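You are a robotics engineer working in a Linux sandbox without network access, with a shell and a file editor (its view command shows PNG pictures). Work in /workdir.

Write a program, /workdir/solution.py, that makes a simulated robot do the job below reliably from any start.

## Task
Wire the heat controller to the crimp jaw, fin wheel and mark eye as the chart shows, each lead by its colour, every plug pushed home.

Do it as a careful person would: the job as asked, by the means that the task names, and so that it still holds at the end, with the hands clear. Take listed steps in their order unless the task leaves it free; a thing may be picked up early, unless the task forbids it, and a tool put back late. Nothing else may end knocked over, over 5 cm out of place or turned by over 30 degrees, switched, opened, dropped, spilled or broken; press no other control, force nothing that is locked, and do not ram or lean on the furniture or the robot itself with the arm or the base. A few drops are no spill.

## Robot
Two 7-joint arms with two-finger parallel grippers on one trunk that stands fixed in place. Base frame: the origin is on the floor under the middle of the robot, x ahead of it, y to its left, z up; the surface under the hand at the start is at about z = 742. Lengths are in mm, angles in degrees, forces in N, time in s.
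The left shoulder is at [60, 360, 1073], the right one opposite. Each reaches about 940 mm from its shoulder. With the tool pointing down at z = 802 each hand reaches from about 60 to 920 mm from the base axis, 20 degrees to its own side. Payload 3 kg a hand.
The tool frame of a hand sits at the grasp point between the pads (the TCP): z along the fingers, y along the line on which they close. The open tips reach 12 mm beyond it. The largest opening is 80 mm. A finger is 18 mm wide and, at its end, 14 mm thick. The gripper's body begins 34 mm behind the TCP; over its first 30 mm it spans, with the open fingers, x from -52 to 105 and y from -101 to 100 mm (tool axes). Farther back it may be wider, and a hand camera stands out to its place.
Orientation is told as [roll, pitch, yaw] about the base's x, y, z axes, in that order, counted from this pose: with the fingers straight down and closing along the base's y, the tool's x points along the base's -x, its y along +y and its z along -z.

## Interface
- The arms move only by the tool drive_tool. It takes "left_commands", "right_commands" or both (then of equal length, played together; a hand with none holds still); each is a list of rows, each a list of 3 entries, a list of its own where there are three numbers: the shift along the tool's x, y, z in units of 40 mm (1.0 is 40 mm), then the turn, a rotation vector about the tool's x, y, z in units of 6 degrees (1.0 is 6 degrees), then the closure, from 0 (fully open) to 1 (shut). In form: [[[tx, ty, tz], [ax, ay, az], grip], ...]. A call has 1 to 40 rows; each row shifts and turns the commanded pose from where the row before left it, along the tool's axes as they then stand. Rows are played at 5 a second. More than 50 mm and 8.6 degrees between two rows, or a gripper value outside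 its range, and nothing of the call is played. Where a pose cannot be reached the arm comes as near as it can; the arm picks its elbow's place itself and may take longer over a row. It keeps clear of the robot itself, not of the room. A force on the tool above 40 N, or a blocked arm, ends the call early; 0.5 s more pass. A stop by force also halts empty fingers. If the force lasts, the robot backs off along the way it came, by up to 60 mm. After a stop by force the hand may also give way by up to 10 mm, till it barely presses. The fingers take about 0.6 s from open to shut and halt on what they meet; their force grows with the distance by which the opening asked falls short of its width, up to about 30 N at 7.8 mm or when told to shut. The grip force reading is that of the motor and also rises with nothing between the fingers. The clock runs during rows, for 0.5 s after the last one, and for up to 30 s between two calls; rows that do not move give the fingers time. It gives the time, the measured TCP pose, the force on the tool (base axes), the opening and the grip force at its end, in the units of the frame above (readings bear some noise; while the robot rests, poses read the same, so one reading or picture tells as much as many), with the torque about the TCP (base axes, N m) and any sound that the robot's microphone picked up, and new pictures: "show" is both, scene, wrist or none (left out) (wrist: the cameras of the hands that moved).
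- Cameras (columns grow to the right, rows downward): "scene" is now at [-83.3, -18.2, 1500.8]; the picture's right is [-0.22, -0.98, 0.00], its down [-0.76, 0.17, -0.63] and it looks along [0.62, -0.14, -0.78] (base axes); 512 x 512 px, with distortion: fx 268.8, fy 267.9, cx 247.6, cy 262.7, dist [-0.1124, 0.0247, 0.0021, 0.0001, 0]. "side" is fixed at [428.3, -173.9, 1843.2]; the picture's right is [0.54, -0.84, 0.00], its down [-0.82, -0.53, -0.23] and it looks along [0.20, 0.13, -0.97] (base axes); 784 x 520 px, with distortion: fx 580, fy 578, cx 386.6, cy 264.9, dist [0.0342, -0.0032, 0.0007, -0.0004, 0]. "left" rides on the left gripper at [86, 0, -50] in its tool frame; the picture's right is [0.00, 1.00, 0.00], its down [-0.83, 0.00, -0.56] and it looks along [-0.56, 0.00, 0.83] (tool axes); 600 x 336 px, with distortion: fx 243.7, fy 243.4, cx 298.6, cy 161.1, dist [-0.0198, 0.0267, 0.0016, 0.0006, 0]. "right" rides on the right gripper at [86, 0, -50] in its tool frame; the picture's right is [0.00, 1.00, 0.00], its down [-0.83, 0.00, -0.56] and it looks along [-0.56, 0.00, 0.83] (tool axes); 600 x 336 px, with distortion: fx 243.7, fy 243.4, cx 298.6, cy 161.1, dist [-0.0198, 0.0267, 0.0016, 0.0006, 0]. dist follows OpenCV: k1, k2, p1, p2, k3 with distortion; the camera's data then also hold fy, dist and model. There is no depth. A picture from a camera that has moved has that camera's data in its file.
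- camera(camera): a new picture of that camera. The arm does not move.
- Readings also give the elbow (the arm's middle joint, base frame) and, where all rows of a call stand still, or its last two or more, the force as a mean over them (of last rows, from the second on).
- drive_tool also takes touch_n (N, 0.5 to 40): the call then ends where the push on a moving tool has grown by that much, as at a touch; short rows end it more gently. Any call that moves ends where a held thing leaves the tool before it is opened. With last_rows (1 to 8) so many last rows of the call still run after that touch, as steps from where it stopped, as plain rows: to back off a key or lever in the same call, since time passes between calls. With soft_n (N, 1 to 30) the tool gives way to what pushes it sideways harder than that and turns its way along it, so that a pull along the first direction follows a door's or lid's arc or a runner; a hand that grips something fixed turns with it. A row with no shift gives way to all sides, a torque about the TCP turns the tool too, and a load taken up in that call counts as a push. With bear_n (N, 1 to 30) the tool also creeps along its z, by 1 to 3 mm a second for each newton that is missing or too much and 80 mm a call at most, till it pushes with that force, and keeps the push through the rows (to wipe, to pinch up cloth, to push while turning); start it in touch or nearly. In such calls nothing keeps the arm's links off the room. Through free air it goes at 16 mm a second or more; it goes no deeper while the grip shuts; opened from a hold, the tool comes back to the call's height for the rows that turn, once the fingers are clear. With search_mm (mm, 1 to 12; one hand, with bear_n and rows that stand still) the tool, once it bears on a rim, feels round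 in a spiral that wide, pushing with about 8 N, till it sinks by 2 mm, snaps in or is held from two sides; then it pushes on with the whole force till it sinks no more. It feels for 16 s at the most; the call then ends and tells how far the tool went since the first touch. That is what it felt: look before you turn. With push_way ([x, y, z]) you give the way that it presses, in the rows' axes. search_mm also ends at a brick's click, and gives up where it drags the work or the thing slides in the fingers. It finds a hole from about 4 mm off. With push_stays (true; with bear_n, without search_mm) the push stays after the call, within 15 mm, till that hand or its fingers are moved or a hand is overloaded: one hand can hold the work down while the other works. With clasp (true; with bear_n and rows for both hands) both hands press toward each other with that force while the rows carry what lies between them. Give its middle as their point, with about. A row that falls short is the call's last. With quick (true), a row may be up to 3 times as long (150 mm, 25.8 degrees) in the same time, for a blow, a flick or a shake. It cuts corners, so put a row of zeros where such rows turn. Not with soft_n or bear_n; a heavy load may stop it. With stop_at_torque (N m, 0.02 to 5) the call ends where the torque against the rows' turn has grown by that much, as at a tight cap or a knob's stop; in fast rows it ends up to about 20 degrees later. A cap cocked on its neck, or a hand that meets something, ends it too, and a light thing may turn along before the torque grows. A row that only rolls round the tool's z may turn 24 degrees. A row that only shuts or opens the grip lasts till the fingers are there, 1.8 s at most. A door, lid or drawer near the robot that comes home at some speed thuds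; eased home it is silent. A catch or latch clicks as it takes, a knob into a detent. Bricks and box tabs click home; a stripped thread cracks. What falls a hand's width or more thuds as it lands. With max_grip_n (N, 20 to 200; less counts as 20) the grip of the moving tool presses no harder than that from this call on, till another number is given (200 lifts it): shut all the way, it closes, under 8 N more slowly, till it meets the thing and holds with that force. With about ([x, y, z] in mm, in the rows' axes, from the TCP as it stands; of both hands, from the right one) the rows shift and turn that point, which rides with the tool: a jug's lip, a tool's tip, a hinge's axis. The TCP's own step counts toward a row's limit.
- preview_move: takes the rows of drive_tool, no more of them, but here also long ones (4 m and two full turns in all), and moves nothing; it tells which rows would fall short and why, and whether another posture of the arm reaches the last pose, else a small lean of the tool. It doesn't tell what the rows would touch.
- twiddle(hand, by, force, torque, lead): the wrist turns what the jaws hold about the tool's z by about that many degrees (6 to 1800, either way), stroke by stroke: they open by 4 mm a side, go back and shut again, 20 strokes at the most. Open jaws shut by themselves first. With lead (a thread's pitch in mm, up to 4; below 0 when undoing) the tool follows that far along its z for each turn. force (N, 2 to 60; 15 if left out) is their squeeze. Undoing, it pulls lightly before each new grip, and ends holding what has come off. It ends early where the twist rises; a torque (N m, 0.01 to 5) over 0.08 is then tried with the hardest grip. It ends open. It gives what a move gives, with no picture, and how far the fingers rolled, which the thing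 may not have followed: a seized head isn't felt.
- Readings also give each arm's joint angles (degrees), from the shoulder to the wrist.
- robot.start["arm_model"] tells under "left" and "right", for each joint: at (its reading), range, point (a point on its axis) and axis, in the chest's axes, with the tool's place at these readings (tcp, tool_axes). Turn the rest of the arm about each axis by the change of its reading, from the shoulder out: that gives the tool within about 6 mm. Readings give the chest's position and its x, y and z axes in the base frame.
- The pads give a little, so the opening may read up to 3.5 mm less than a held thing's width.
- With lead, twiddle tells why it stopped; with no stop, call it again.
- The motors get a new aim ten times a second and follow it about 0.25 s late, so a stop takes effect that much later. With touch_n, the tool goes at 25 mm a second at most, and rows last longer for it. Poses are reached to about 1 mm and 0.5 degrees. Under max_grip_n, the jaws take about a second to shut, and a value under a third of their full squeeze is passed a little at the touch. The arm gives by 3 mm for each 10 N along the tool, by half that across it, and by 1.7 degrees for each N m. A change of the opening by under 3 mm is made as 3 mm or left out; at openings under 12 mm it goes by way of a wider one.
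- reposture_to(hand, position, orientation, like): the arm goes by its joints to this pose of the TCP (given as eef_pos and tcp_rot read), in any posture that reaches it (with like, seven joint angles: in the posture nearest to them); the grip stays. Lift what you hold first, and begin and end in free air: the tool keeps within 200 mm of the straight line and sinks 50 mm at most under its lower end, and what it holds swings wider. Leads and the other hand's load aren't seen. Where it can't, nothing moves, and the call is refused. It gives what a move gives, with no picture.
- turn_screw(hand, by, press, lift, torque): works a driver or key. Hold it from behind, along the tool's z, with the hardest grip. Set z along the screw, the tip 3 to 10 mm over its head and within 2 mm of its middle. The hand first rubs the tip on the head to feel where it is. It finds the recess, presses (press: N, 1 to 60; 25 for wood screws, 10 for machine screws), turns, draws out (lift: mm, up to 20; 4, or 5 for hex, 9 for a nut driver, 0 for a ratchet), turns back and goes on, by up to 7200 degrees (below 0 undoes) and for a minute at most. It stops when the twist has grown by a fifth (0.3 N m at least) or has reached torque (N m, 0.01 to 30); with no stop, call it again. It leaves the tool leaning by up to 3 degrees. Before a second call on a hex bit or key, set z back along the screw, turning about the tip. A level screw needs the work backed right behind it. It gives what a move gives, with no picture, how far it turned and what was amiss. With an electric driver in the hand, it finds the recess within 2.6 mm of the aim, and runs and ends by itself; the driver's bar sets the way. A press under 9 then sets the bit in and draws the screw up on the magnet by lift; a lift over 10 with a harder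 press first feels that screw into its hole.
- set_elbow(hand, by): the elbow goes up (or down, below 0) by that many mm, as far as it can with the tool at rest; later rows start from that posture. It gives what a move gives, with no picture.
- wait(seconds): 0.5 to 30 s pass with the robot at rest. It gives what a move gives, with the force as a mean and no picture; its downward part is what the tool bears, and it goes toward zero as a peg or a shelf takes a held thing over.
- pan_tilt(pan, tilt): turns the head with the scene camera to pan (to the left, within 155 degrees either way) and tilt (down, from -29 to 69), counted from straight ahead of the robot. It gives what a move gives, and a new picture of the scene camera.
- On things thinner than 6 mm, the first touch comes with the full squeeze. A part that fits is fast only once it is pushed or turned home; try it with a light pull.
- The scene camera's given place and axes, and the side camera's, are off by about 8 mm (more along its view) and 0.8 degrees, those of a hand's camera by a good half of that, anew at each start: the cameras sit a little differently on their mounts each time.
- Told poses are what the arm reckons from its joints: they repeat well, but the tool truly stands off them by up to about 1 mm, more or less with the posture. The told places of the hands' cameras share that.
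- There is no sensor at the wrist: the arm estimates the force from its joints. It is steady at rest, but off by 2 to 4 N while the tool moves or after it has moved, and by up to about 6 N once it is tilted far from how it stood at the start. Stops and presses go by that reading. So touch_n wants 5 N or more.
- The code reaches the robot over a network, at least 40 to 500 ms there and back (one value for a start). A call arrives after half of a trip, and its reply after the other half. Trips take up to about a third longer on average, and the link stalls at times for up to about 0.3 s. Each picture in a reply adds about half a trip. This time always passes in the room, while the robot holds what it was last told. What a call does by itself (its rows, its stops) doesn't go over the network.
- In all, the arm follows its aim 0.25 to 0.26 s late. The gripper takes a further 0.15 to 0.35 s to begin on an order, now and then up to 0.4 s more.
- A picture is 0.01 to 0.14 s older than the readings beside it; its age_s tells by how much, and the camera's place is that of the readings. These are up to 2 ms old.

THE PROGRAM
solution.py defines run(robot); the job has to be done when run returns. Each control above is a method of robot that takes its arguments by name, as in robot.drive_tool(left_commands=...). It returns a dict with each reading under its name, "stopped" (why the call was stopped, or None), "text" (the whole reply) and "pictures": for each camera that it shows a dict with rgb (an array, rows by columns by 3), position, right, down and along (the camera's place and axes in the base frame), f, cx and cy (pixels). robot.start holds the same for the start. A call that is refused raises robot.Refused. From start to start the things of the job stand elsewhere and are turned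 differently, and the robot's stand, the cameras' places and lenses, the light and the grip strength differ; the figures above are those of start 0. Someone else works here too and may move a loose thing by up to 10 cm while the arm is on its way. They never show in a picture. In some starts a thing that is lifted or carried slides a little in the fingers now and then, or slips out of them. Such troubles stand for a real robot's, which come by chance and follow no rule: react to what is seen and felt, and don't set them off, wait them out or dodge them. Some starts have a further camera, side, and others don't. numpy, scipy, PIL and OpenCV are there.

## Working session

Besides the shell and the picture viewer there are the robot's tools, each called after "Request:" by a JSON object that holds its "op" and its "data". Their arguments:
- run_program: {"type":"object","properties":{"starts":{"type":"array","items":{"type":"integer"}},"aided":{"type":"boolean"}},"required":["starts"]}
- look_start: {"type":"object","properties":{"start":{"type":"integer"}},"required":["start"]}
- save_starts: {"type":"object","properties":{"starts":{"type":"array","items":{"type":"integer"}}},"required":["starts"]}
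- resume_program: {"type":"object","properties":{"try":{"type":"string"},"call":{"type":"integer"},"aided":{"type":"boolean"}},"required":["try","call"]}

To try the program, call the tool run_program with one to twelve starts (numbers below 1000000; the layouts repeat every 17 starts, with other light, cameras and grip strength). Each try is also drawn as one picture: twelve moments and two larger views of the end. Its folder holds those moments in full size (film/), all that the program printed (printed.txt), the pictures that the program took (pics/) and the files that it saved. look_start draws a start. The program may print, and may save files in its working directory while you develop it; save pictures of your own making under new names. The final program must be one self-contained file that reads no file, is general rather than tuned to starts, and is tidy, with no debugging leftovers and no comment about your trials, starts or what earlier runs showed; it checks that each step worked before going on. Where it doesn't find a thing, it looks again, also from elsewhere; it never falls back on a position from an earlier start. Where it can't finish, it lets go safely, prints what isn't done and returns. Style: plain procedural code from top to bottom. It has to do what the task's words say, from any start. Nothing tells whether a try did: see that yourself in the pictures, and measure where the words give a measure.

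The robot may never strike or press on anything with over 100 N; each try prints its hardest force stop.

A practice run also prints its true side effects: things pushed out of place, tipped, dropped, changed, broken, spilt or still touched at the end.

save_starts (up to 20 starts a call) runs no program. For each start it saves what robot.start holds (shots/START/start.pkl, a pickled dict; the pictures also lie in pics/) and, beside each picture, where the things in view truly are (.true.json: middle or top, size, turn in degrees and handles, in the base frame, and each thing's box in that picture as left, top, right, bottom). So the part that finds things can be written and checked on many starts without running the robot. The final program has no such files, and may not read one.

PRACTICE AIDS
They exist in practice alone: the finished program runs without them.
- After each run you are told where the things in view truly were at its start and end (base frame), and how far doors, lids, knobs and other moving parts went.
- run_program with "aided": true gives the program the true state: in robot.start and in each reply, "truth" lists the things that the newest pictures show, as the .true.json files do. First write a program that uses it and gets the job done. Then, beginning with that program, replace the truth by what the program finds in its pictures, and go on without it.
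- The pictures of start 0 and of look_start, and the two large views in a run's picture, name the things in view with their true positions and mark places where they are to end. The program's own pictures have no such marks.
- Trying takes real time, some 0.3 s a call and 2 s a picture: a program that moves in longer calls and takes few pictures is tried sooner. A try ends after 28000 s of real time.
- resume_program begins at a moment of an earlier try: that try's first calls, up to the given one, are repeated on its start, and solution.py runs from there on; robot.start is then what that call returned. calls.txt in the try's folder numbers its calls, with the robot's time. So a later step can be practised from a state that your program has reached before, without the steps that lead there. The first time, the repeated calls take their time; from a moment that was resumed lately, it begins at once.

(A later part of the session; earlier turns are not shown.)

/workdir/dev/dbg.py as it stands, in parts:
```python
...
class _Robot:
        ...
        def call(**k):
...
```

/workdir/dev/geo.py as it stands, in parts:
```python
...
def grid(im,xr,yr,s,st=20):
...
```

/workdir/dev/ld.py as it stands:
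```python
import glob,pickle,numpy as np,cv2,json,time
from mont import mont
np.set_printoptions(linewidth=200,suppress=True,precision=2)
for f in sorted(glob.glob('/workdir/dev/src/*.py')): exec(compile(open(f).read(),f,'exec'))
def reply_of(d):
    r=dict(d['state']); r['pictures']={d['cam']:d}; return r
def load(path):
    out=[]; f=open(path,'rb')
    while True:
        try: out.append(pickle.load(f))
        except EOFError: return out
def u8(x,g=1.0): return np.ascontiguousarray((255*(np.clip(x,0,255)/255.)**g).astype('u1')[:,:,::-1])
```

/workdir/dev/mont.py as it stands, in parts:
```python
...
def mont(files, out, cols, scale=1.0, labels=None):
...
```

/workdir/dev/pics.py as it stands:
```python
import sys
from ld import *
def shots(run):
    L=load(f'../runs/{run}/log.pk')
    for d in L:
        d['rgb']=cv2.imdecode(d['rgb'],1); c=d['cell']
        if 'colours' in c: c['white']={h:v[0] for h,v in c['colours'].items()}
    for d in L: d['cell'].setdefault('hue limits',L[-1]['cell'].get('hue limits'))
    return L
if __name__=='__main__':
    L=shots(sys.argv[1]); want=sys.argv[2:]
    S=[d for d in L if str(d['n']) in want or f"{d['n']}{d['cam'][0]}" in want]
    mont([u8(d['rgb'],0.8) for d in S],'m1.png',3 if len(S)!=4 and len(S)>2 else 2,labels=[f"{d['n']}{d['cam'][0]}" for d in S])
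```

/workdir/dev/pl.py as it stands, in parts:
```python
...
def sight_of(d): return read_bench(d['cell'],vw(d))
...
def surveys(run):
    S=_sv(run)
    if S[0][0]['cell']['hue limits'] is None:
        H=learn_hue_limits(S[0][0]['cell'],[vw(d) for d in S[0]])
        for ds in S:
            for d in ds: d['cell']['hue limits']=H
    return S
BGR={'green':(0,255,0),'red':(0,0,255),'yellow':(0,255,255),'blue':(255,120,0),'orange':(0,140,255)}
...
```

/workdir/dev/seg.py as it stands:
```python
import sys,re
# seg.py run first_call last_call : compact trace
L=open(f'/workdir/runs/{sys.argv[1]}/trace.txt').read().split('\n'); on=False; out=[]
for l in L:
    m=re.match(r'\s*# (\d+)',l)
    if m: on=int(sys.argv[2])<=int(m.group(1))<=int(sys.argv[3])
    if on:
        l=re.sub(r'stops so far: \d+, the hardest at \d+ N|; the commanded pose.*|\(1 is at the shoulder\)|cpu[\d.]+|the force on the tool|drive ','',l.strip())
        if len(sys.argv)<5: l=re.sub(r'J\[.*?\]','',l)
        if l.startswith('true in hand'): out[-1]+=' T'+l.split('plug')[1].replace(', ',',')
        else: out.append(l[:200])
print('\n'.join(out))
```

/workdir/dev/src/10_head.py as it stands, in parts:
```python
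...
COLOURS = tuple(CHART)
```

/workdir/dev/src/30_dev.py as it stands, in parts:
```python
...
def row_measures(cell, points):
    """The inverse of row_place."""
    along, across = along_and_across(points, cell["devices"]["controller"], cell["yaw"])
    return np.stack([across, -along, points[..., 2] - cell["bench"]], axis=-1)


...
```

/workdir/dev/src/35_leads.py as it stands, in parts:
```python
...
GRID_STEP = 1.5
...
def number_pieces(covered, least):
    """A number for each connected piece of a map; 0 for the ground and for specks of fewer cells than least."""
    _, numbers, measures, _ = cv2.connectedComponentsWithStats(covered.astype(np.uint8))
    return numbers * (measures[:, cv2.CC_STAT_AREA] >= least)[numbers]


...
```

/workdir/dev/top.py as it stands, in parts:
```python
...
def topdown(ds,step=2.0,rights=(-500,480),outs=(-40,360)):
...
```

```bash
cd /workdir/dev && grep -n "> shift_plug" ../runs/013_start32/trace.txt | sed -e 's/, /,/g' | cut -c1-150 | tail -32; python seg.py 013_start32 352 368; python top.py 013_start32 24 28 33 40 45 48 49
```

```text
534: > shift_plug  right y<621,-310,12;1.33> way(d5 c6 [616.4,-310.5,750.0,11.9,20.0]->[586.1,-332.4,750.0,31.4,20.0])
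680: > shift_plug  right b<710,-129,-8;1.11> way(d74 c79 [637.0,-120.2,749.7,-7.6,35.0]->[548.6,-130.9,749.7,-31.6,35.0])
759: > shift_plug  right b<708,-127,1;1.33> way(d82 c119 [626.1,-133.1,749.7,15.8,35.0]->[555.8,-239.8,749.7,-20.5,35.0])
794: > shift_plug  right b<699,-107,23;1.21> way(d82 c239 [622.9,-137.5,749.7,17.6,35.0]->[573.2,-141.3,749.7,-43.1,35.0])
829: > shift_plug  right b<698,-106,23;1.20> way(d98 c224 [606.8,-141.7,749.7,13.3,35.0]->[546.2,-230.2,749.7,-45.6,35.0])
864: > shift_plug  right b<702,-108,20;1.19> way(d42 c241 [662.2,-121.8,749.7,19.6,35.0]->[538.4,-253.6,749.7,-44.2,35.0])
888: > shift_plug  right b<715,-113,23;1.31> way(d130 c148 [591.0,-147.9,749.7,12.7,35.0]->[562.6,-122.3,749.7,-41.0,35.0])
923: > shift_plug  right b<712,-109,26;1.09> way(d130 c252 [589.3,-148.6,749.0,15.8,20.0]->[548.2,-258.1,749.0,-43.3,20.0])
958: > shift_plug  left r<796,330,-22;1.34> way(d5 c5 [791.3,332.1,750.0,-22.3,20.0]->[597.4,167.1,750.0,-49.2,20.0])
1050: > shift_plug  right b<712,-109,25;1.07> way(d146 c289 [573.3,-152.9,749.7,5.1,35.0]->[459.3,-160.8,749.7,-68.3,35.0])
1085: > shift_plug  left r<603,159,-68;1.34> way(d5 c14 [601.1,164.0,750.0,-67.6,20.0]->[632.5,12.5,750.0,-40.7,20.0])
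1120: > shift_plug  right b<712,-112,25;1.29> way(d146 c347 [573.9,-154.9,749.7,9.9,35.0]->[534.5,-94.7,749.7,-52.6,35.0])
1154: > shift_plug  right y<591,-329,31;1.33> way(d5 c10 [586.6,-331.9,750.0,31.1,20.0]->[583.3,-355.5,750.0,35.5,20.0])
1189: > shift_plug  right b<712,-114,24;1.29> way(d106 c227 [612.6,-148.4,749.0,9.2,20.0]->[543.8,-226.2,749.0,-50.7,20.0])
1224: > shift_plug  right r<637,10,-63;1.34> way(d5 c13 [634.4,14.8,750.0,-62.7,20.0]->[626.4,-33.5,750.0,-42.6,20.0])
1316: > shift_plug  right b<711,-114,25;1.30> way(d82 c334 [635.4,-144.8,749.7,14.7,35.0]->[512.2,-228.0,749.7,-54.2,35.0])
1351: > shift_plug  right b<717,-117,19;1.34> way(d114 c357 [608.1,-149.4,749.0,19.2,20.0]->[554.3,-258.9,749.0,-32.3,20.0])
1386: > shift_plug  right b<715,-115,23;1.28> way(d162 c366 [561.1,-161.2,749.7,-2.2,35.0]->[442.7,-177.8,749.7,-73.3,35.0])
1419: > shift_plug  right b<717,-123,12;1.33> way(d42 c384 [676.4,-131.5,749.7,12.1,35.0]->[598.0,-207.1,749.7,-36.0,35.0])
1437: > shift_plug  right b<718,-123,14;1.34> way(d66 c371 [653.6,-138.0,749.7,8.6,35.0]->[589.2,-318.1,749.7,-39.0,35.0])
1460: > shift_plug  right b<718,-123,16;1.33> way(d130 c372 [592.2,-151.0,749.0,16.0,20.0]->[503.6,-186.9,749.0,-40.0,20.0])
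1495: > shift_plug  right b<716,-121,17;1.33> way(d146 c441 [574.4,-155.0,749.7,16.8,35.0]->[535.7,-177.5,749.7,-30.4,35.0])
1530: > shift_plug  right y<591,-344,36;1.34> way(d5 c11 [587.2,-346.4,750.0,35.8,20.0]->[631.0,-205.6,750.0,19.7,20.0])
1565: > shift_plug  right b<715,-122,18;1.33> way(d42 c514 [674.9,-135.4,749.7,17.9,35.0]->[556.5,-319.3,749.7,-41.3,35.0])
1588: > shift_plug  right b<715,-122,19;1.34> way(d82 c497 [636.4,-142.8,749.7,3.7,35.0]->[530.7,-288.4,749.7,-56.3,35.0])
1623: > shift_plug  right b<715,-127,14;1.20> way(d58 c520 [658.8,-140.5,749.7,13.9,35.0]->[546.8,-289.2,749.7,-40.7,35.0])
1659: > shift_plug  right b<714,-124,16;1.29> way(d42 c472 [673.6,-136.0,749.7,16.2,35.0]->[582.3,-327.3,749.7,-37.7,35.0])
1695: > shift_plug  right y<634,-178,38;1.34> way(d42 c50 [601.5,-203.8,749.0,42.6,20.0]->[623.4,-217.4,749.0,20.3,20.0])
1727: > shift_plug  right y<652,-199,27;1.33> way(d5 c17 [647.8,-201.2,750.7,26.5,35.0]->[604.4,-194.9,750.7,24.2,35.0])
1762: > shift_plug  right y<604,-186,47;1.33> way(d0 c26 [604.3,-186.2,750.7,47.2,35.0]->[643.0,-359.1,750.7,16.1,35.0])
1797: > shift_plug  right b<691,-97,-22;0.83> way(d50 c50 [644.3,-78.3,749.0,-21.7,20.0]->[576.8,-136.7,749.0,-45.8,20.0])
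1821: > shift_plug  right b<692,-100,17;0.64> way(d146 c147 [550.2,-122.7,749.0,-22.8,20.0]->[467.7,-122.6,749.0,-89.1,20.0])
# 352 946.5 l [628.2,61.2,949.6,-7.9,22.0] F[1.0,0.6,0.2] o79.5  r [576.5,-334.2,950.0,-7.7,22.1] F[1.2,-0.4,0.7] o80.1 
> choose_move
< choose_move [b<708,-125,2;1.09>,[fin wheel,probe],{place:[625.0, -283.2, 741.5],yaw:-35.52}] 
# 353 952.0 l [561.1,521.1,984.8,34.6,20.2] F[-0.3,-0.5,0.7] o79.5 
> look_closely  right b<708,-125,2;1.09>
# 354 954.8 r [663.9,-121.3,860.2,-7.9,27.0] F[1.4,0.3,-0.1] o80.1 
< look_closely [sight(b<708,-127,1;1.33> y<591,-328,31;1.29>),b<708,-127,1;1.33>] 
# 355 preview every row is in reach
> shift_plug  right b<708,-127,1;1.33> way(d82 c119 [626.1, -133.1, 749.7, 15.8, 35.0]->[555.8, -239.8, 749.7, -20.5, 35.0])
> take  right b<708,-127,1;1.33> [626.1, -133.1, 749.7, 15.8, 35.0] 15.00 {place:[626.1, -133.1, 741.5],yaw:15.76,distance:82.00}
# 356 958.6 r [627.8,-132.5,775.7,16.0,35.1] F[2.5,0.4,0.6] o14.7 
# 357 959.7 r [626.7,-136.1,767.0,15.5,35.2] F[1.3,0.1,-0.4] o14.7 
> lower_fingers  right [627.0, -136.1, 749.7, 15.8, 35.0] True 4.50
# 358 962.1 r [627.0,-135.7,749.1,15.5,35.1] F[1.9,1.0,0.2] o14.7  stopped in row 8 (right hand):  changed by as much as was asked
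# 359 963.0 r [627.1,-136.6,749.1,15.5,35.1] F[1.5,0.8,0.7] o14.7 
< lower_fingers True 
# 360 964.3 r [627.3,-136.7,749.1,16.0,35.1] F[3.0,-0.3,0.7] o3.3 
# 361 965.1 r [627.3,-136.6,749.1,16.0,35.1] F[3.1,-0.3,0.8] o3.3 
< take 3.30 
> carry
# 362 967.1 r [622.1,-139.4,759.3,15.4,35.3] F[7.3,0.7,0.5] o3.3  stopped in row 3 (right hand):  changed by as much as was asked
# 363 968.1 r [624.2,-135.5,759.9,15.6,35.2] F[2.5,0.2,-1.1] o3.3 
< carry False 
> put_back  right [626.1, -133.1, 749.7, 15.8, 35.0] 42.00
> lay_down  right 42.00
# 364 969.4 r [625.4,-135.6,750.7,15.5,35.3] F[4.3,0.1,0.1] o3.6 
# 365 970.9 r [624.5,-135.7,750.9,15.6,35.3] F[3.1,0.0,0.2] o42.6 
# 366 975.5 r [624.2,-136.1,844.2,15.6,35.3] F[1.5,1.3,-0.8] o42.6 
< lay_down None 
< put_back None 
< shift_plug False 
# 367 980.7 r [623.9,-136.5,949.4,15.5,35.2] F[1.3,-0.1,-1.4] o42.6 
# 368 982.2 r [631.5,-141.9,949.4,-8.0,22.0] F[0.3,0.7,0.8] o42.6 
50
```

View /workdir/dev/m1.png

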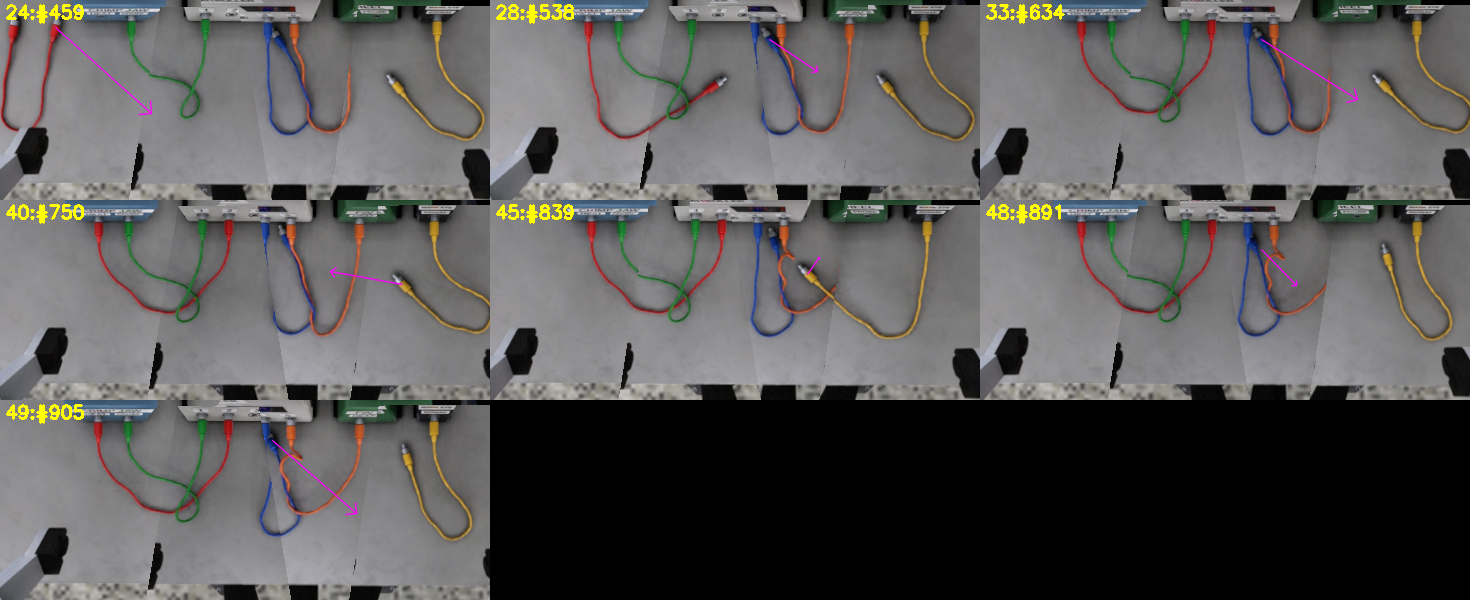

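```bash
cd /workdir/dev && cat src/35_leads.py src/20_geom.py
```

```text
# ---------------------------------------------------------------- the leads in a picture

PLUG_RADIUS = 7.0
PLUG_TIP = 28.0
SEATED_DEPTH = 18.0
GRID_STEP = 1.5

# The range of the warm hues, and the usual hues of red, orange and yellow within it.
WARM = (-28.0, 68.0)
WARM_HUES = np.array([0.5, 17.0, 43.0])

# Zones of a plug, along and across it from its middle: (rear, front, inner, outer, radius, weight).
# The lead's colour is expected where the weight is above 0, and not where it is below.
PLUG_ZONES = ((-15.0, 6.5, 0.0, 3.0, 7.0, 0.3), (-15.0, 6.5, 4.0, 6.5, 7.0, 0.7),
              (-27.0, -17.0, 0.0, 2.6, 3.5, 0.3), (-38.0, -28.0, 0.0, 1.5, 2.2, 0.15),
              (7.5, 19.0, 0.0, 3.0, 6.5, -0.6), (7.5, 19.0, 4.0, 6.0, 6.5, -0.3),
              (-15.0, 6.5, 7.5, 11.0, 0.0, -0.4), (-27.0, -17.5, 5.5, 9.0, 0.0, -0.3))
PLUG_SURE = 0.95
PLUG_POSSIBLE = 0.55


def colour_measures(view):
    """Each pixel's hue and chroma, and from 0 to 1 how surely it is coloured."""
    red, green, blue = np.moveaxis(blur(view["rgb"], 0.5) * (view["white"].mean() / view["white"]), -1, 0)
    a, b = red - (green + blue) / 2, (green - blue) * 0.866
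    chroma = np.hypot(a, b)
    saturation = chroma / (np.maximum(np.maximum(red, green), blue) + 4.0)
    return np.degrees(np.arctan2(b, a)), chroma, ramp(saturation, 0.3, 0.5) * ramp(chroma, 6.0, 16.0)


def bench_grid(cell, nearest=-90.0, farthest=400.0):
    """Points over the bench at the height of a lying plug's axis, so far out from the devices."""
    return plane_grid(row_place(cell, 0.0, 0.0, PLUG_RADIUS), rightward(cell["yaw"]), -ahead(cell["yaw"]),
                      np.arange(-680.0, 700.0, GRID_STEP), np.arange(nearest, farthest, GRID_STEP))


def bench_colour(cell, views):
    """The grey bench's colour as one camera shows it."""
    strips = [rectify(view, view["rgb"], bench_grid(cell, 15.0, 280.0)[:, 190:-150]) for view in views]
    return np.median(np.concatenate([strip[inside] for strip, inside in strips]), axis=0)


def hue_mask(measures, low, high):
    """The share of each pixel that something of a hue within these limits covers."""
    hue, chroma, coloured = measures
    own = (coloured * ramp(np.minimum(hue - low, high - hue), -2.0, 2.0)).astype(np.float32)
    return own * ramp(chroma / (cv2.dilate(chroma * own, np.ones((5, 5))) + 1.0), 0.25, 0.65)


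def lead_masks(cell, view, slack=0.0):
    """For each colour, the share of each pixel that such a lead covers; what is thick is judged as a plug, the rest as cable."""
    measures = colour_measures(view)
    scale = view["focal"][0] / (view["place"][2] - cell["bench"])
    thick = blur((blur(measures[2], 4.0 * scale) > 0.75).astype(np.float32), 4.0 * scale) > 0.05
    first, second = (np.where(thick, *limits) for limits in cell["hue limits"])
    limits = {"green": (95.0, 165.0), "blue": (-165.0, -100.0), "red": (WARM[0], first), "orange": (first, second),
              "yellow": (second, WARM[1])}
    return {colour: hue_mask(measures, low - slack, high + slack) for colour, (low, high) in limits.items()}


def plug_pattern(spacing):
    """Points of the plug's zones, as (along, across, toward the camera), with their weights."""
    points, weights = [], []
    for rear, front, inner, outer, radius, weight in PLUG_ZONES:
        across = np.linspace(inner, outer, int((outer - inner) / spacing) + 2)
        along, across = np.meshgrid(np.linspace(rear, front, int((front - rear) / spacing) + 2),
                                    np.union1d(across, -across))
        rise = np.sqrt(np.maximum(radius ** 2 - across ** 2, 0.0))
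        points.append(np.stack([along, across, rise], axis=-1).reshape(-1, 3))
        weights.append(np.full(along.size, weight / along.size))
    return np.concatenate(points), np.concatenate(weights)


def plug_likeness(view, mask, places, yaws, pattern):
    """How well a level plug at each of these places and yaws explains the mask; 1.45 at best."""
    axis = np.stack([np.cos(np.radians(yaws)), np.sin(np.radians(yaws)), np.zeros(len(yaws))], axis=1)
    side = np.cross(view["place"] - places, axis)
    side /= np.linalg.norm(side, axis=1, keepdims=True)
    frames = np.stack([axis, side, np.cross(axis, side)], axis=1)
    return sample(view, mask, places[:, None] + pattern[0] @ frames) @ pattern[1]


def fit_plug(view, mask, guess):
    """The plug that fits the mask best within some millimetres of a place."""
    span = np.arange(-6.0, 6.1, 2.0)
    x, y, yaws = (values.ravel() for values in np.meshgrid(span, span, np.arange(-180.0, 180.0, 15.0)))
    places = guess + np.stack([x, y, np.zeros(len(x))], axis=1)
    best = np.argmax(plug_likeness(view, mask, places, yaws, plug_pattern(4.0)))
    pattern, start = plug_pattern(1.5), np.append(places[best, :2], yaws[best])
    fit = minimize(lambda v: -plug_likeness(view, mask, np.array([[v[0], v[1], guess[2]]]), v[2:], pattern)[0], start,
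                   method="Nelder-Mead", options={"initial_simplex": start + np.vstack([np.zeros(3), np.diag([1.5, 1.5, 7])]),
                                                  "xatol": 0.1, "fatol": 0.002})
    return {"place": np.append(fit.x[:2], guess[2]), "yaw": wrap(fit.x[2]), "score": -fit.fun}


def find_plugs(view, mask, grid, most):
    """The plugs that a mask shows lying on the grid, doubtful ones too."""
    level, inside = rectify(view, mask, grid)
    thick, found = blur(level * inside, 4.0 / GRID_STEP), []
    for _ in range(most):
        row, column = np.unravel_index(np.argmax(thick), thick.shape)
        if thick[row, column] < 0.62:
            break
        cv2.circle(thick, (int(column), int(row)), int(17.0 / GRID_STEP), 0.0, -1)
        found.append(fit_plug(view, mask, grid[row, column]))
    plugs = []
    for plug in sorted(found, key=lambda plug: -plug["score"]):
        whole = project(view, plug["place"] + np.outer([-30.0, 20.0], ahead(plug["yaw"])))[2].all()
        if whole and plug["score"] > PLUG_POSSIBLE and not any(overlap(plug, other) for other in plugs):
            plugs.append(plug)
    return plugs


def overlap(plug, other, margin=0.0):
    along, across = along_and_across(plug["place"], other["place"], other["yaw"])
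    return -34.0 - margin < along < 20.0 + margin and abs(across) < 9.0 + margin


def blot_box(cell, view, image, box):
    """Blacks out a box, given in row measures, in a picture."""
    corners = np.array([row_place(cell, right, out, up) for right in np.linspace(*box[:, 0], 5)
                        for out in box[:, 1] for up in np.linspace(*box[:, 2], 5)])
    u, v, _ = project(view, corners[(corners - view["place"]) @ view["axes"][2] > 15.0])
    if len(u) > 2:
        cv2.fillConvexPoly(image, cv2.convexHull(np.stack([u, v], axis=1).round().astype(np.int32)), 0.0)


def seated_box(cell, socket):
    right, out, _ = row_measures(cell, socket_place(cell, socket))
    return np.array([[right - 9.0, out, SOCKET_HEIGHT - 8.0], [right + 9.0, out + 46.0, SOCKET_HEIGHT + 8.0]])


def number_pieces(covered, least):
    """A number for each connected piece of a map; 0 for the ground and for specks of fewer cells than least."""
    _, numbers, measures, _ = cv2.connectedComponentsWithStats(covered.astype(np.uint8))
    return numbers * (measures[:, cv2.CC_STAT_AREA] >= least)[numbers]


def bench_part(cell, view):
    """1 in the picture wherever no device shows."""
    part = np.ones_like(view["log"])
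    for box in device_boxes(cell):
        blot_box(cell, view, part, box + [[-5.0], [5.0]])
    return part


def learn_hue_limits(cell, views):
    """The hues where red gives way to orange and orange to yellow, each for plugs and for cables, whose shade differs."""
    samples = []
    for view in views:
        measures = colour_measures(view)
        mask = hue_mask(measures, *WARM) * bench_part(cell, view)
        for plug in find_plugs(view, mask, bench_grid(cell), 16):
            parts = [plane_grid(plug["place"], rightward(plug["yaw"]), ahead(plug["yaw"]), np.arange(-half, half + 0.1),
                                np.arange(rear, front)) for rear, front, half in ((-13.0, 5.0, 4.0), (-60.0, -35.0, 8.0))]
            hues = [sample(view, measures[0], part)[sample(view, mask, part) > 0.9] for part in parts]
            if plug["score"] > PLUG_SURE and min(map(len, hues)) > 10:
                samples.append([np.median(hue) for hue in hues])
    samples, shifts = np.reshape(samples, (-1, 2)), np.arange(-12.0, 12.1, 0.5)
    support = np.sqrt(np.exp(-((samples[:, 0, None, None] - WARM_HUES - shifts[:, None]) / 5.0) ** 2).sum(axis=0)).sum(axis=1)
    usual = WARM_HUES + shifts[np.argmax(support - 0.01 * np.abs(shifts))]
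    groups = np.abs(samples[:, :1] - usual).argmin(axis=1)
    hues = np.array([np.median(samples[groups == group], axis=0) if group in groups else [hue, hue]
                     for group, hue in enumerate(usual)])
    return (hues[:-1] + hues[1:]) / 2


def read_bench(cell, view):
    """What a view shows of the leads: their masks, the places they cover, and the loose plugs."""
    grid, part = bench_grid(cell), bench_part(cell, view)
    sight = {"view": view, "grid": grid, "masks": {}, "maps": {}, "covered": {}, "plugs": []}
    for colour, mask in lead_masks(cell, view).items():
        sight["masks"][colour], loose = mask * part, mask * part
        for socket in cell["seated"].keys() & set(CHART[colour]):
            blot_box(cell, view, loose, seated_box(cell, socket) + [[-4.0], [4.0]])
        level, sight["inside"] = rectify(view, loose, grid)
        sight["maps"][colour] = number_pieces((level > 0.5) & sight["inside"], 8) > 0
        sight["covered"][colour] = grid[sight["maps"][colour]]
        sight["plugs"] += [dict(plug, colour=colour, view=view) for plug in find_plugs(view, loose, grid, 8)]
    return sight


def merge_sights(sights):
    """Several sights as one: each place is taken from the steepest, each plug from the steepest that shows it well."""
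    plugs = []
    for plug in sorted((plug for sight in sights for plug in sight["plugs"]),
                       key=lambda plug: np.linalg.norm(plug["place"] - plug["view"]["place"]) - 600.0 * plug["score"]):
        if not any(other["colour"] == plug["colour"] and other["view"] is not plug["view"] and overlap(plug, other, 6.0)
                   for other in plugs):
            plugs.append(plug)
    grid = sights[0]["grid"]
    ranges = np.array([np.linalg.norm(grid - sight["view"]["place"], axis=2) + 1e4 * ~sight["inside"] for sight in sights])
    covered = {colour: grid[np.choose(ranges.argmin(axis=0), [sight["maps"][colour] for sight in sights])]
               for colour in COLOURS}
    crossed = [crossings({colour: sight["maps"][colour] & near for colour in COLOURS})
               for sight, near in zip(sights, ranges < ranges.min(axis=0) + 70.0)]
    return {"plugs": plugs, "covered": covered, "crossings": set.union(*crossed)}


def crossings(maps):
    """The pairs of a lower and an upper lead that cross: the lower one shows in pieces, with the upper one in the gap."""
    pairs = set()
    for lower in COLOURS:
        numbers = number_pieces(maps[lower], 30)
        for piece, other in combinations([np.argwhere(numbers == number) for number in np.unique(numbers)[1:]], 2):
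            gaps, nearest = cKDTree(other).query(piece)
            best = np.argmin(gaps)
            between = tuple(np.linspace(piece[best], other[nearest[best]], 20).round().astype(int).T)
            if gaps[best] * GRID_STEP < 45.0:
                pairs |= {(lower, upper) for upper in COLOURS if upper != lower and maps[upper][between].sum() > 2}
    return pairs


def trace_cable(sight, plug):
    """Places on the cable behind a plug: each with the yaw toward the plug and its distance along the lead."""
    covered = cKDTree(sight["covered"][plug["colour"]])
    place, yaw, lost, trace = plug["place"] - 26.0 * ahead(plug["yaw"]), plug["yaw"], 0, []
    bends = np.arange(-35.0, 36.0, 5.0)
    for distance in np.arange(34.0, 170.0, 8.0):
        ways = np.array([ahead(yaw + bend) for bend in bends])
        near, far = (covered.query_ball_point(place - reach * ways, 3.0, return_length=True) for reach in (8.0, 15.0))
        best = np.argmax(near + 0.5 * far - 0.03 * np.abs(bends))
        place, yaw = place - 8.0 * ways[best], yaw + bends[best]
        lost = 0 if near[best] >= 4 else lost + 1
        if lost > 4:
            break
        if not lost:
            trace.append({"place": place, "yaw": yaw, "distance": distance})
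    return trace


# ---------------------------------------------------------------- geometry

def turn(axis, angle):
    return Rotation.from_euler(axis, angle, degrees=True).as_matrix()


def ahead(yaw):
    return np.array([np.cos(np.radians(yaw)), np.sin(np.radians(yaw)), 0.0])


def rightward(yaw):
    return ahead(yaw - 90.0)


def bearing(vector):
    return float(np.degrees(np.arctan2(vector[1], vector[0])))


def wrap(angle):
    return (angle + 180.0) % 360.0 - 180.0


def ramp(value, low, high):
    return np.clip((value - low) / (high - low), 0.0, 1.0)


def pose_at(place, yaw, tilt):
    """A hand's pose: its camera is on the side toward yaw, and its fingers lean that way by tilt."""
    return np.array([*place, yaw, tilt], float)


def shifted(pose, shift):
    return pose + np.append(shift, (0.0, 0.0))


def frame_of(pose):
    return pose[:3], turn("z", pose[3]) @ turn("y", -pose[4]) @ TOOL_DOWN @ turn("z", 180.0)


def pose_of(frame, near_yaw):
    place, axes = frame
    yaw = near_yaw + wrap(bearing(axes[:, 1]) + 90.0 - near_yaw)
    return pose_at(place, yaw, np.degrees(np.arctan2(axes[:, 2] @ ahead(yaw), -axes[2, 2])))


def poses_along(start, goals, stride, swing):
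    """Steps that lead from start through the goals, none longer than stride or turning by more than swing."""
    poses = []
    for goal in goals:
        change = goal - start
        count = int(np.ceil(max(np.linalg.norm(change[:3]) / stride, np.hypot(*change[3:]) / swing, 0.5)))
        poses.extend(np.linspace(start, goal, count + 1)[1:])
        start = goal
    return poses


def along_and_across(points, place, yaw):
    return (points - place) @ ahead(yaw), (points - place) @ rightward(yaw)


def told_frame(reply, hand):
    axes = Rotation.from_euler("xyz", reply[hand + "_tcp_rot"], degrees=True).as_matrix() @ TOOL_DOWN
    return np.array(reply[hand + "_eef_pos"], float), axes


def angle_between(axes, other):
    return float(np.degrees(Rotation.from_matrix(axes.T @ other).magnitude()))


# ---------------------------------------------------------------- pictures

def make_view(picture, mount_error=(0.0, 0.0, 0.0)):
    """A picture with its camera; mount_error is given in the camera's own axes."""
    left, _, right = np.linalg.svd(np.array([picture["right"], picture["down"], picture["along"]], float))
    axes = left @ right
    rgb = np.asarray(picture["rgb"], np.float32)
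    return {"rgb": rgb, "log": np.log(rgb.mean(axis=2) + 12.0), "axes": axes,
            "place": np.array(picture["position"], float) + np.asarray(mount_error) @ axes,
            "focal": np.array([picture["f"], picture.get("fy", picture["f"])]),
            "centre": np.array([picture["cx"], picture["cy"]]),
            "dist": np.array(picture.get("dist", np.zeros(5)), float)}


def project(view, points):
    """The pixels of points, and whether they lie in the picture."""
    local = (points - view["place"]) @ view["axes"].T
    depth = np.maximum(local[..., 2], 1.0)
    x, y = np.clip(local[..., 0] / depth, -3, 3), np.clip(local[..., 1] / depth, -3, 3)
    k1, k2, p1, p2, k3 = view["dist"]
    r = x * x + y * y
    gain = 1 + r * (k1 + r * (k2 + r * k3))
    u = view["focal"][0] * (x * gain + 2 * p1 * x * y + p2 * (r + 2 * x * x)) + view["centre"][0]
    v = view["focal"][1] * (y * gain + p1 * (r + 2 * y * y) + 2 * p2 * x * y) + view["centre"][1]
    height, width = view["log"].shape
    return u, v, (local[..., 2] > 1) & (u >= 0) & (v >= 0) & (u <= width - 1) & (v <= height - 1)


def sample(view, image, points):
    u, v, _ = project(view, points)
    return map_coordinates(image, [v, u], order=1, mode="nearest")


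def plane_grid(origin, across, along, columns, rows):
    return origin + columns[None, :, None] * across + rows[:, None, None] * along


def rectify(view, image, grid):
    """The image as it falls on a grid of points, and which of them are in the picture."""
    u, v, inside = project(view, grid)
    return cv2.remap(image, u.astype(np.float32), v.astype(np.float32), cv2.INTER_LINEAR,
                     borderMode=cv2.BORDER_REPLICATE), inside


def blur(image, sigma):
    return cv2.GaussianBlur(image, (0, 0), sigma)


def finger_edges(opening):
    """Points on the fingers' edges (tool axes), with the way to their brighter side and a weight."""
    edges = (((9, 8.75, -3.5), (9, 8.75, 9.0), (0, 1, 0), 1.0),
             ((6, 8.0, -4.9), (-7, 8.0, -4.9), (0, 0.55, -0.83), 1.0),
             ((9, 13.75, -3.5), (9, 13.75, 9.0), (0, -1, 0), 0.5),
             ((9, 16.0, -6.0), (9, 22.5, -15.6), (0, -0.83, -0.55), 0.5),
             ((9, 9.7, 10.6), (9, 12.8, 10.6), (0, 0, -1), 0.3))
    points, ways, weights = [], [], []
    for side in (1, -1):
        mirror = np.array([1, side, 1])
        for first, last, way, weight in edges:
            points.append((np.linspace(first, last, 8) + [0, opening / 2, 0]) * mirror)
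            ways.append(np.tile(way * mirror, (8, 1)))
            weights.append(np.full(8, weight))
    return np.concatenate(points), np.concatenate(ways), np.concatenate(weights)


def find_mount_error(reply, hand):
    """How far a hand's camera stands off its told place, from where its fingers show, and the fit's contrast."""
    view = make_view(reply["pictures"][hand])
    place, axes = told_frame(reply, hand)
    points, ways, weights = finger_edges(reply[hand + "_opening"])
    points, ways = place + points @ axes.T, ways @ axes.T

    def contrast(errors, image, reach):
        moved = points - (errors @ view["axes"])[..., None, :]
        step = sample(view, image, moved + reach * ways) - sample(view, image, moved - reach * ways)
        return np.tanh(step / 1.5) @ weights / weights.sum()

    span = np.arange(-14.0, 14.1, 1.0)
    errors = np.stack(np.meshgrid(span, span, 2 * span), axis=-1).reshape(-1, 3)
    error = errors[np.argmax(contrast(errors, blur(view["log"], 1.2), 1.3))]
    image = blur(view["log"], 0.8)
    fit = minimize(lambda e: -contrast(e, image, 0.5), error, method="Nelder-Mead",
                   options={"initial_simplex": error + np.vstack([np.zeros(3), 0.7 * np.eye(3)]), "xatol": 0.02})
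    return fit.x, float(contrast(fit.x, image, 1.3))
```

```bash
cd /workdir/dev && grep -A1 "> take  right b" ../runs/013_start32/trace.txt | grep -o "# [0-9]*\|distance:[0-9]*" | paste - - | tr '\n' ';'; cat > cz.py <<'E'
# cz.py run call... : upscaled centre crops
from pics import *
L=shots(sys.argv[1]); S=[d for d in L if str(d['n']) in sys.argv[2:] or f"{d['n']}{d['cam'][0]}" in sys.argv[2:]]
mont([cv2.resize(u8(d['rgb'],0.7)[:,150:450],None,fx=1.6,fy=1.6,interpolation=cv2.INTER_CUBIC) for d in S],'m1.png',3,labels=[f"{d['n']}{d['cam'][0]}" for d in S])
E
```

```text
distance:5	# 14;distance:5	# 148;distance:74	# 318;distance:82	# 356;distance:82	# 375;distance:98	# 394;distance:42	# 413;distance:130	# 427;distance:130	# 446;distance:146	# 507;distance:146	# 543;distance:106	# 578;distance:82	# 639;distance:114	# 658;distance:162	# 677;distance:42	# 694;distance:66	# 704;distance:130	# 717;distance:146	# 736;distance:42	# 772;distance:82	# 785;distance:58	# 804;distance:42	# 824;distance:50	# 896;distance:146	# 910;
```

```bash
cd /workdir/dev && python cz.py 013_start32 427 507 677 717 736 910
```

```text
(no output)
```

View /workdir/dev/m1.png

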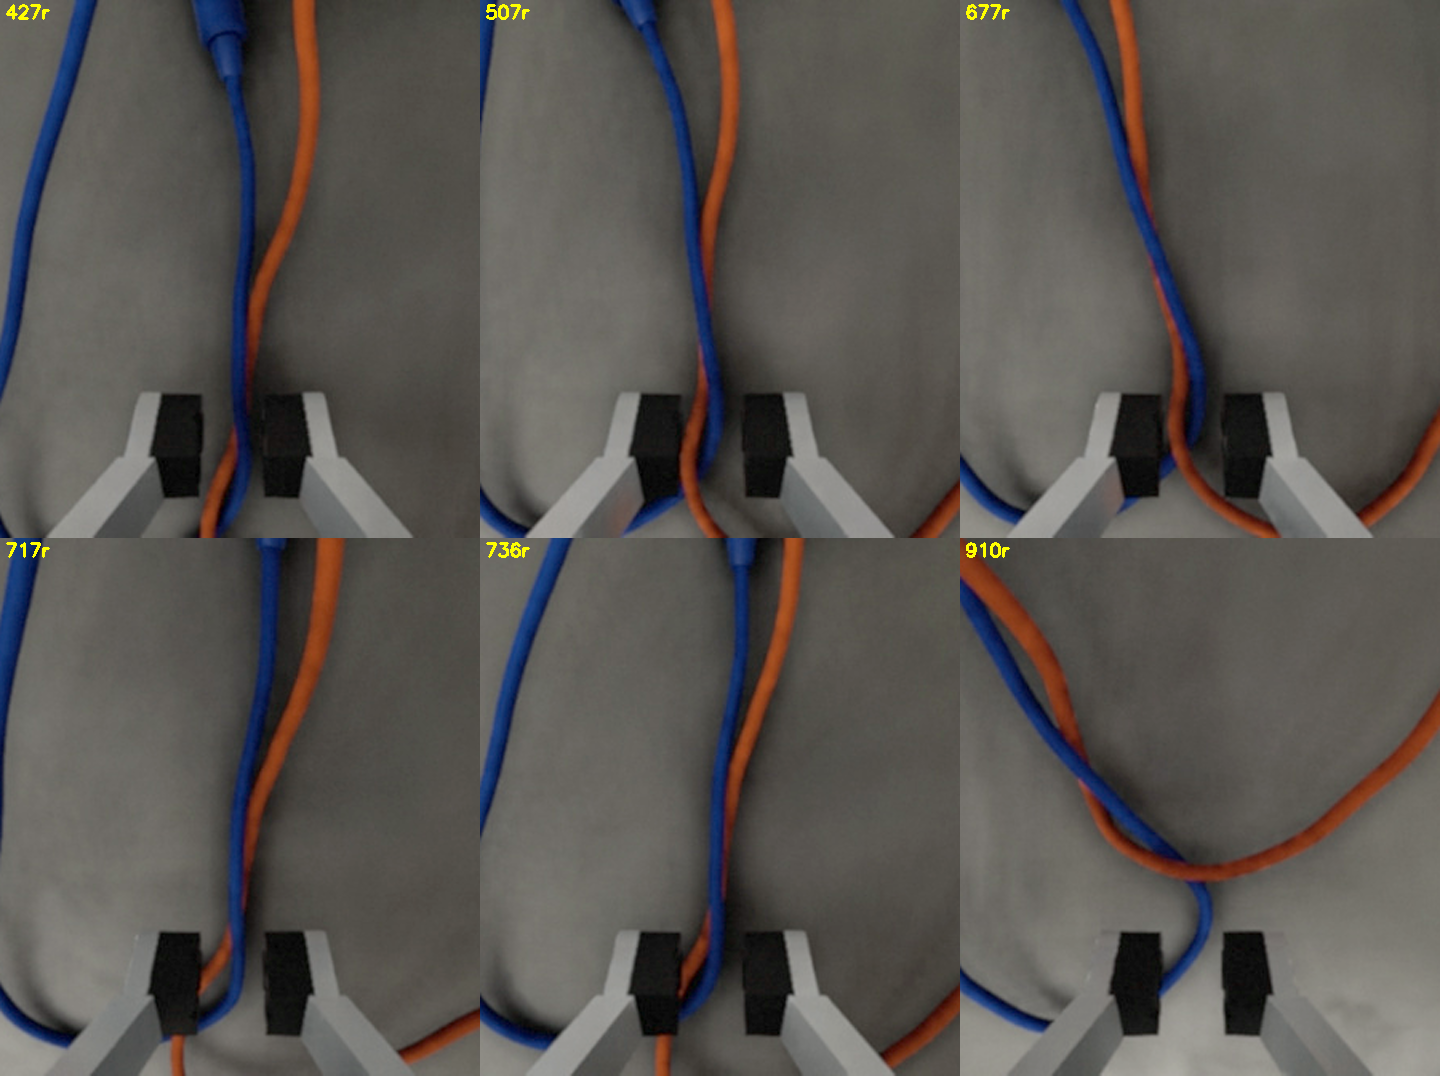

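```bash
cd /workdir/dev && ls -la ../runs/*/log.pk | awk '{print $5, $9}' | sed 's#../runs/##; s#/log.pk##' | tr '\n' ' '; cat > cr.py <<'E'
from pl import *
def crossings2(maps):
    found=[]
    for lower in COLOURS:
        numbers = number_pieces(maps[lower], 30)
        for piece, other in combinations([np.argwhere(numbers == number) for number in np.unique(numbers)[1:]], 2):
            gaps, nearest = cKDTree(other).query(piece)
            best = np.argmin(gaps)
            between = tuple(np.linspace(piece[best], other[nearest[best]], 20).round().astype(int).T)
            if gaps[best] * GRID_STEP < 45.0:
                found += [(lower, upper,(between[0][10],between[1][10])) for upper in COLOURS if upper != lower and maps[upper][between].sum() > 2]
    return found
ims=[]
for a in sys.argv[1:]:
    r,k=a.split(':'); ds=surveys(r)[int(k)]; sights=[sight_of(d) for d in ds]; c=ds[0]['cell']; grid=sights[0]['grid']
    ranges = np.array([np.linalg.norm(grid - sight["view"]["place"], axis=2) + 1e4 * ~sight["inside"] for sight in sights])
    im=topdown(ds,1.3,(-480,480),(0,370))
    for sight, near in zip(sights, ranges < ranges.min(axis=0) + 70.0):
        for lo,up,ij in crossings2({colour: sight["maps"][colour] & near for colour in COLOURS}):
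            m=row_measures(c,grid[ij]); cv2.circle(im,(int((m[0]+480)/1.3),int(m[1]/1.3)),11,BGR[up],1)
    ims.append(im)
mont(ims,'m1.png',2,labels=sys.argv[1:])
E
python cr.py 013_start35:0 012_start19:0 012_start21:0 013_start40:0 013_start24:0 012_start25:0 013_start26:0 012_start27:0 013_start46:0 012_start31:0 013_start32:0 012_start33:0
```

```text
6709056 005_start0 9759322 006_start10 9759286 006_start12 9759364 006_start16 9759316 006_start17 6099525 006_start22 9759622 006_start30 6099501 006_start45 20743150 007_start2 36420264 007_start6 38298315 008_start0 32296057 008_start1 24432315 008_start11 33147263 008_start12 32384868 008_start13 26018486 008_start3 31229037 008_start5 28344799 008_start7 31499785 009_start13 40216082 010_start1 33808813 010_start11 30202031 010_start3 35499647 010_start5 7358457 012_start19 8600027 012_start21 8997328 012_start23 20923090 012_start24 7118743 012_start25 22651082 012_start26 8400748 012_start27 8652162 012_start31 15540114 012_start32 7537209 012_start33 14097071 013_start24 7125115 013_start26 18794387 013_start32 10885733 013_start35 7343038 013_start40 8787354 013_start46 
```

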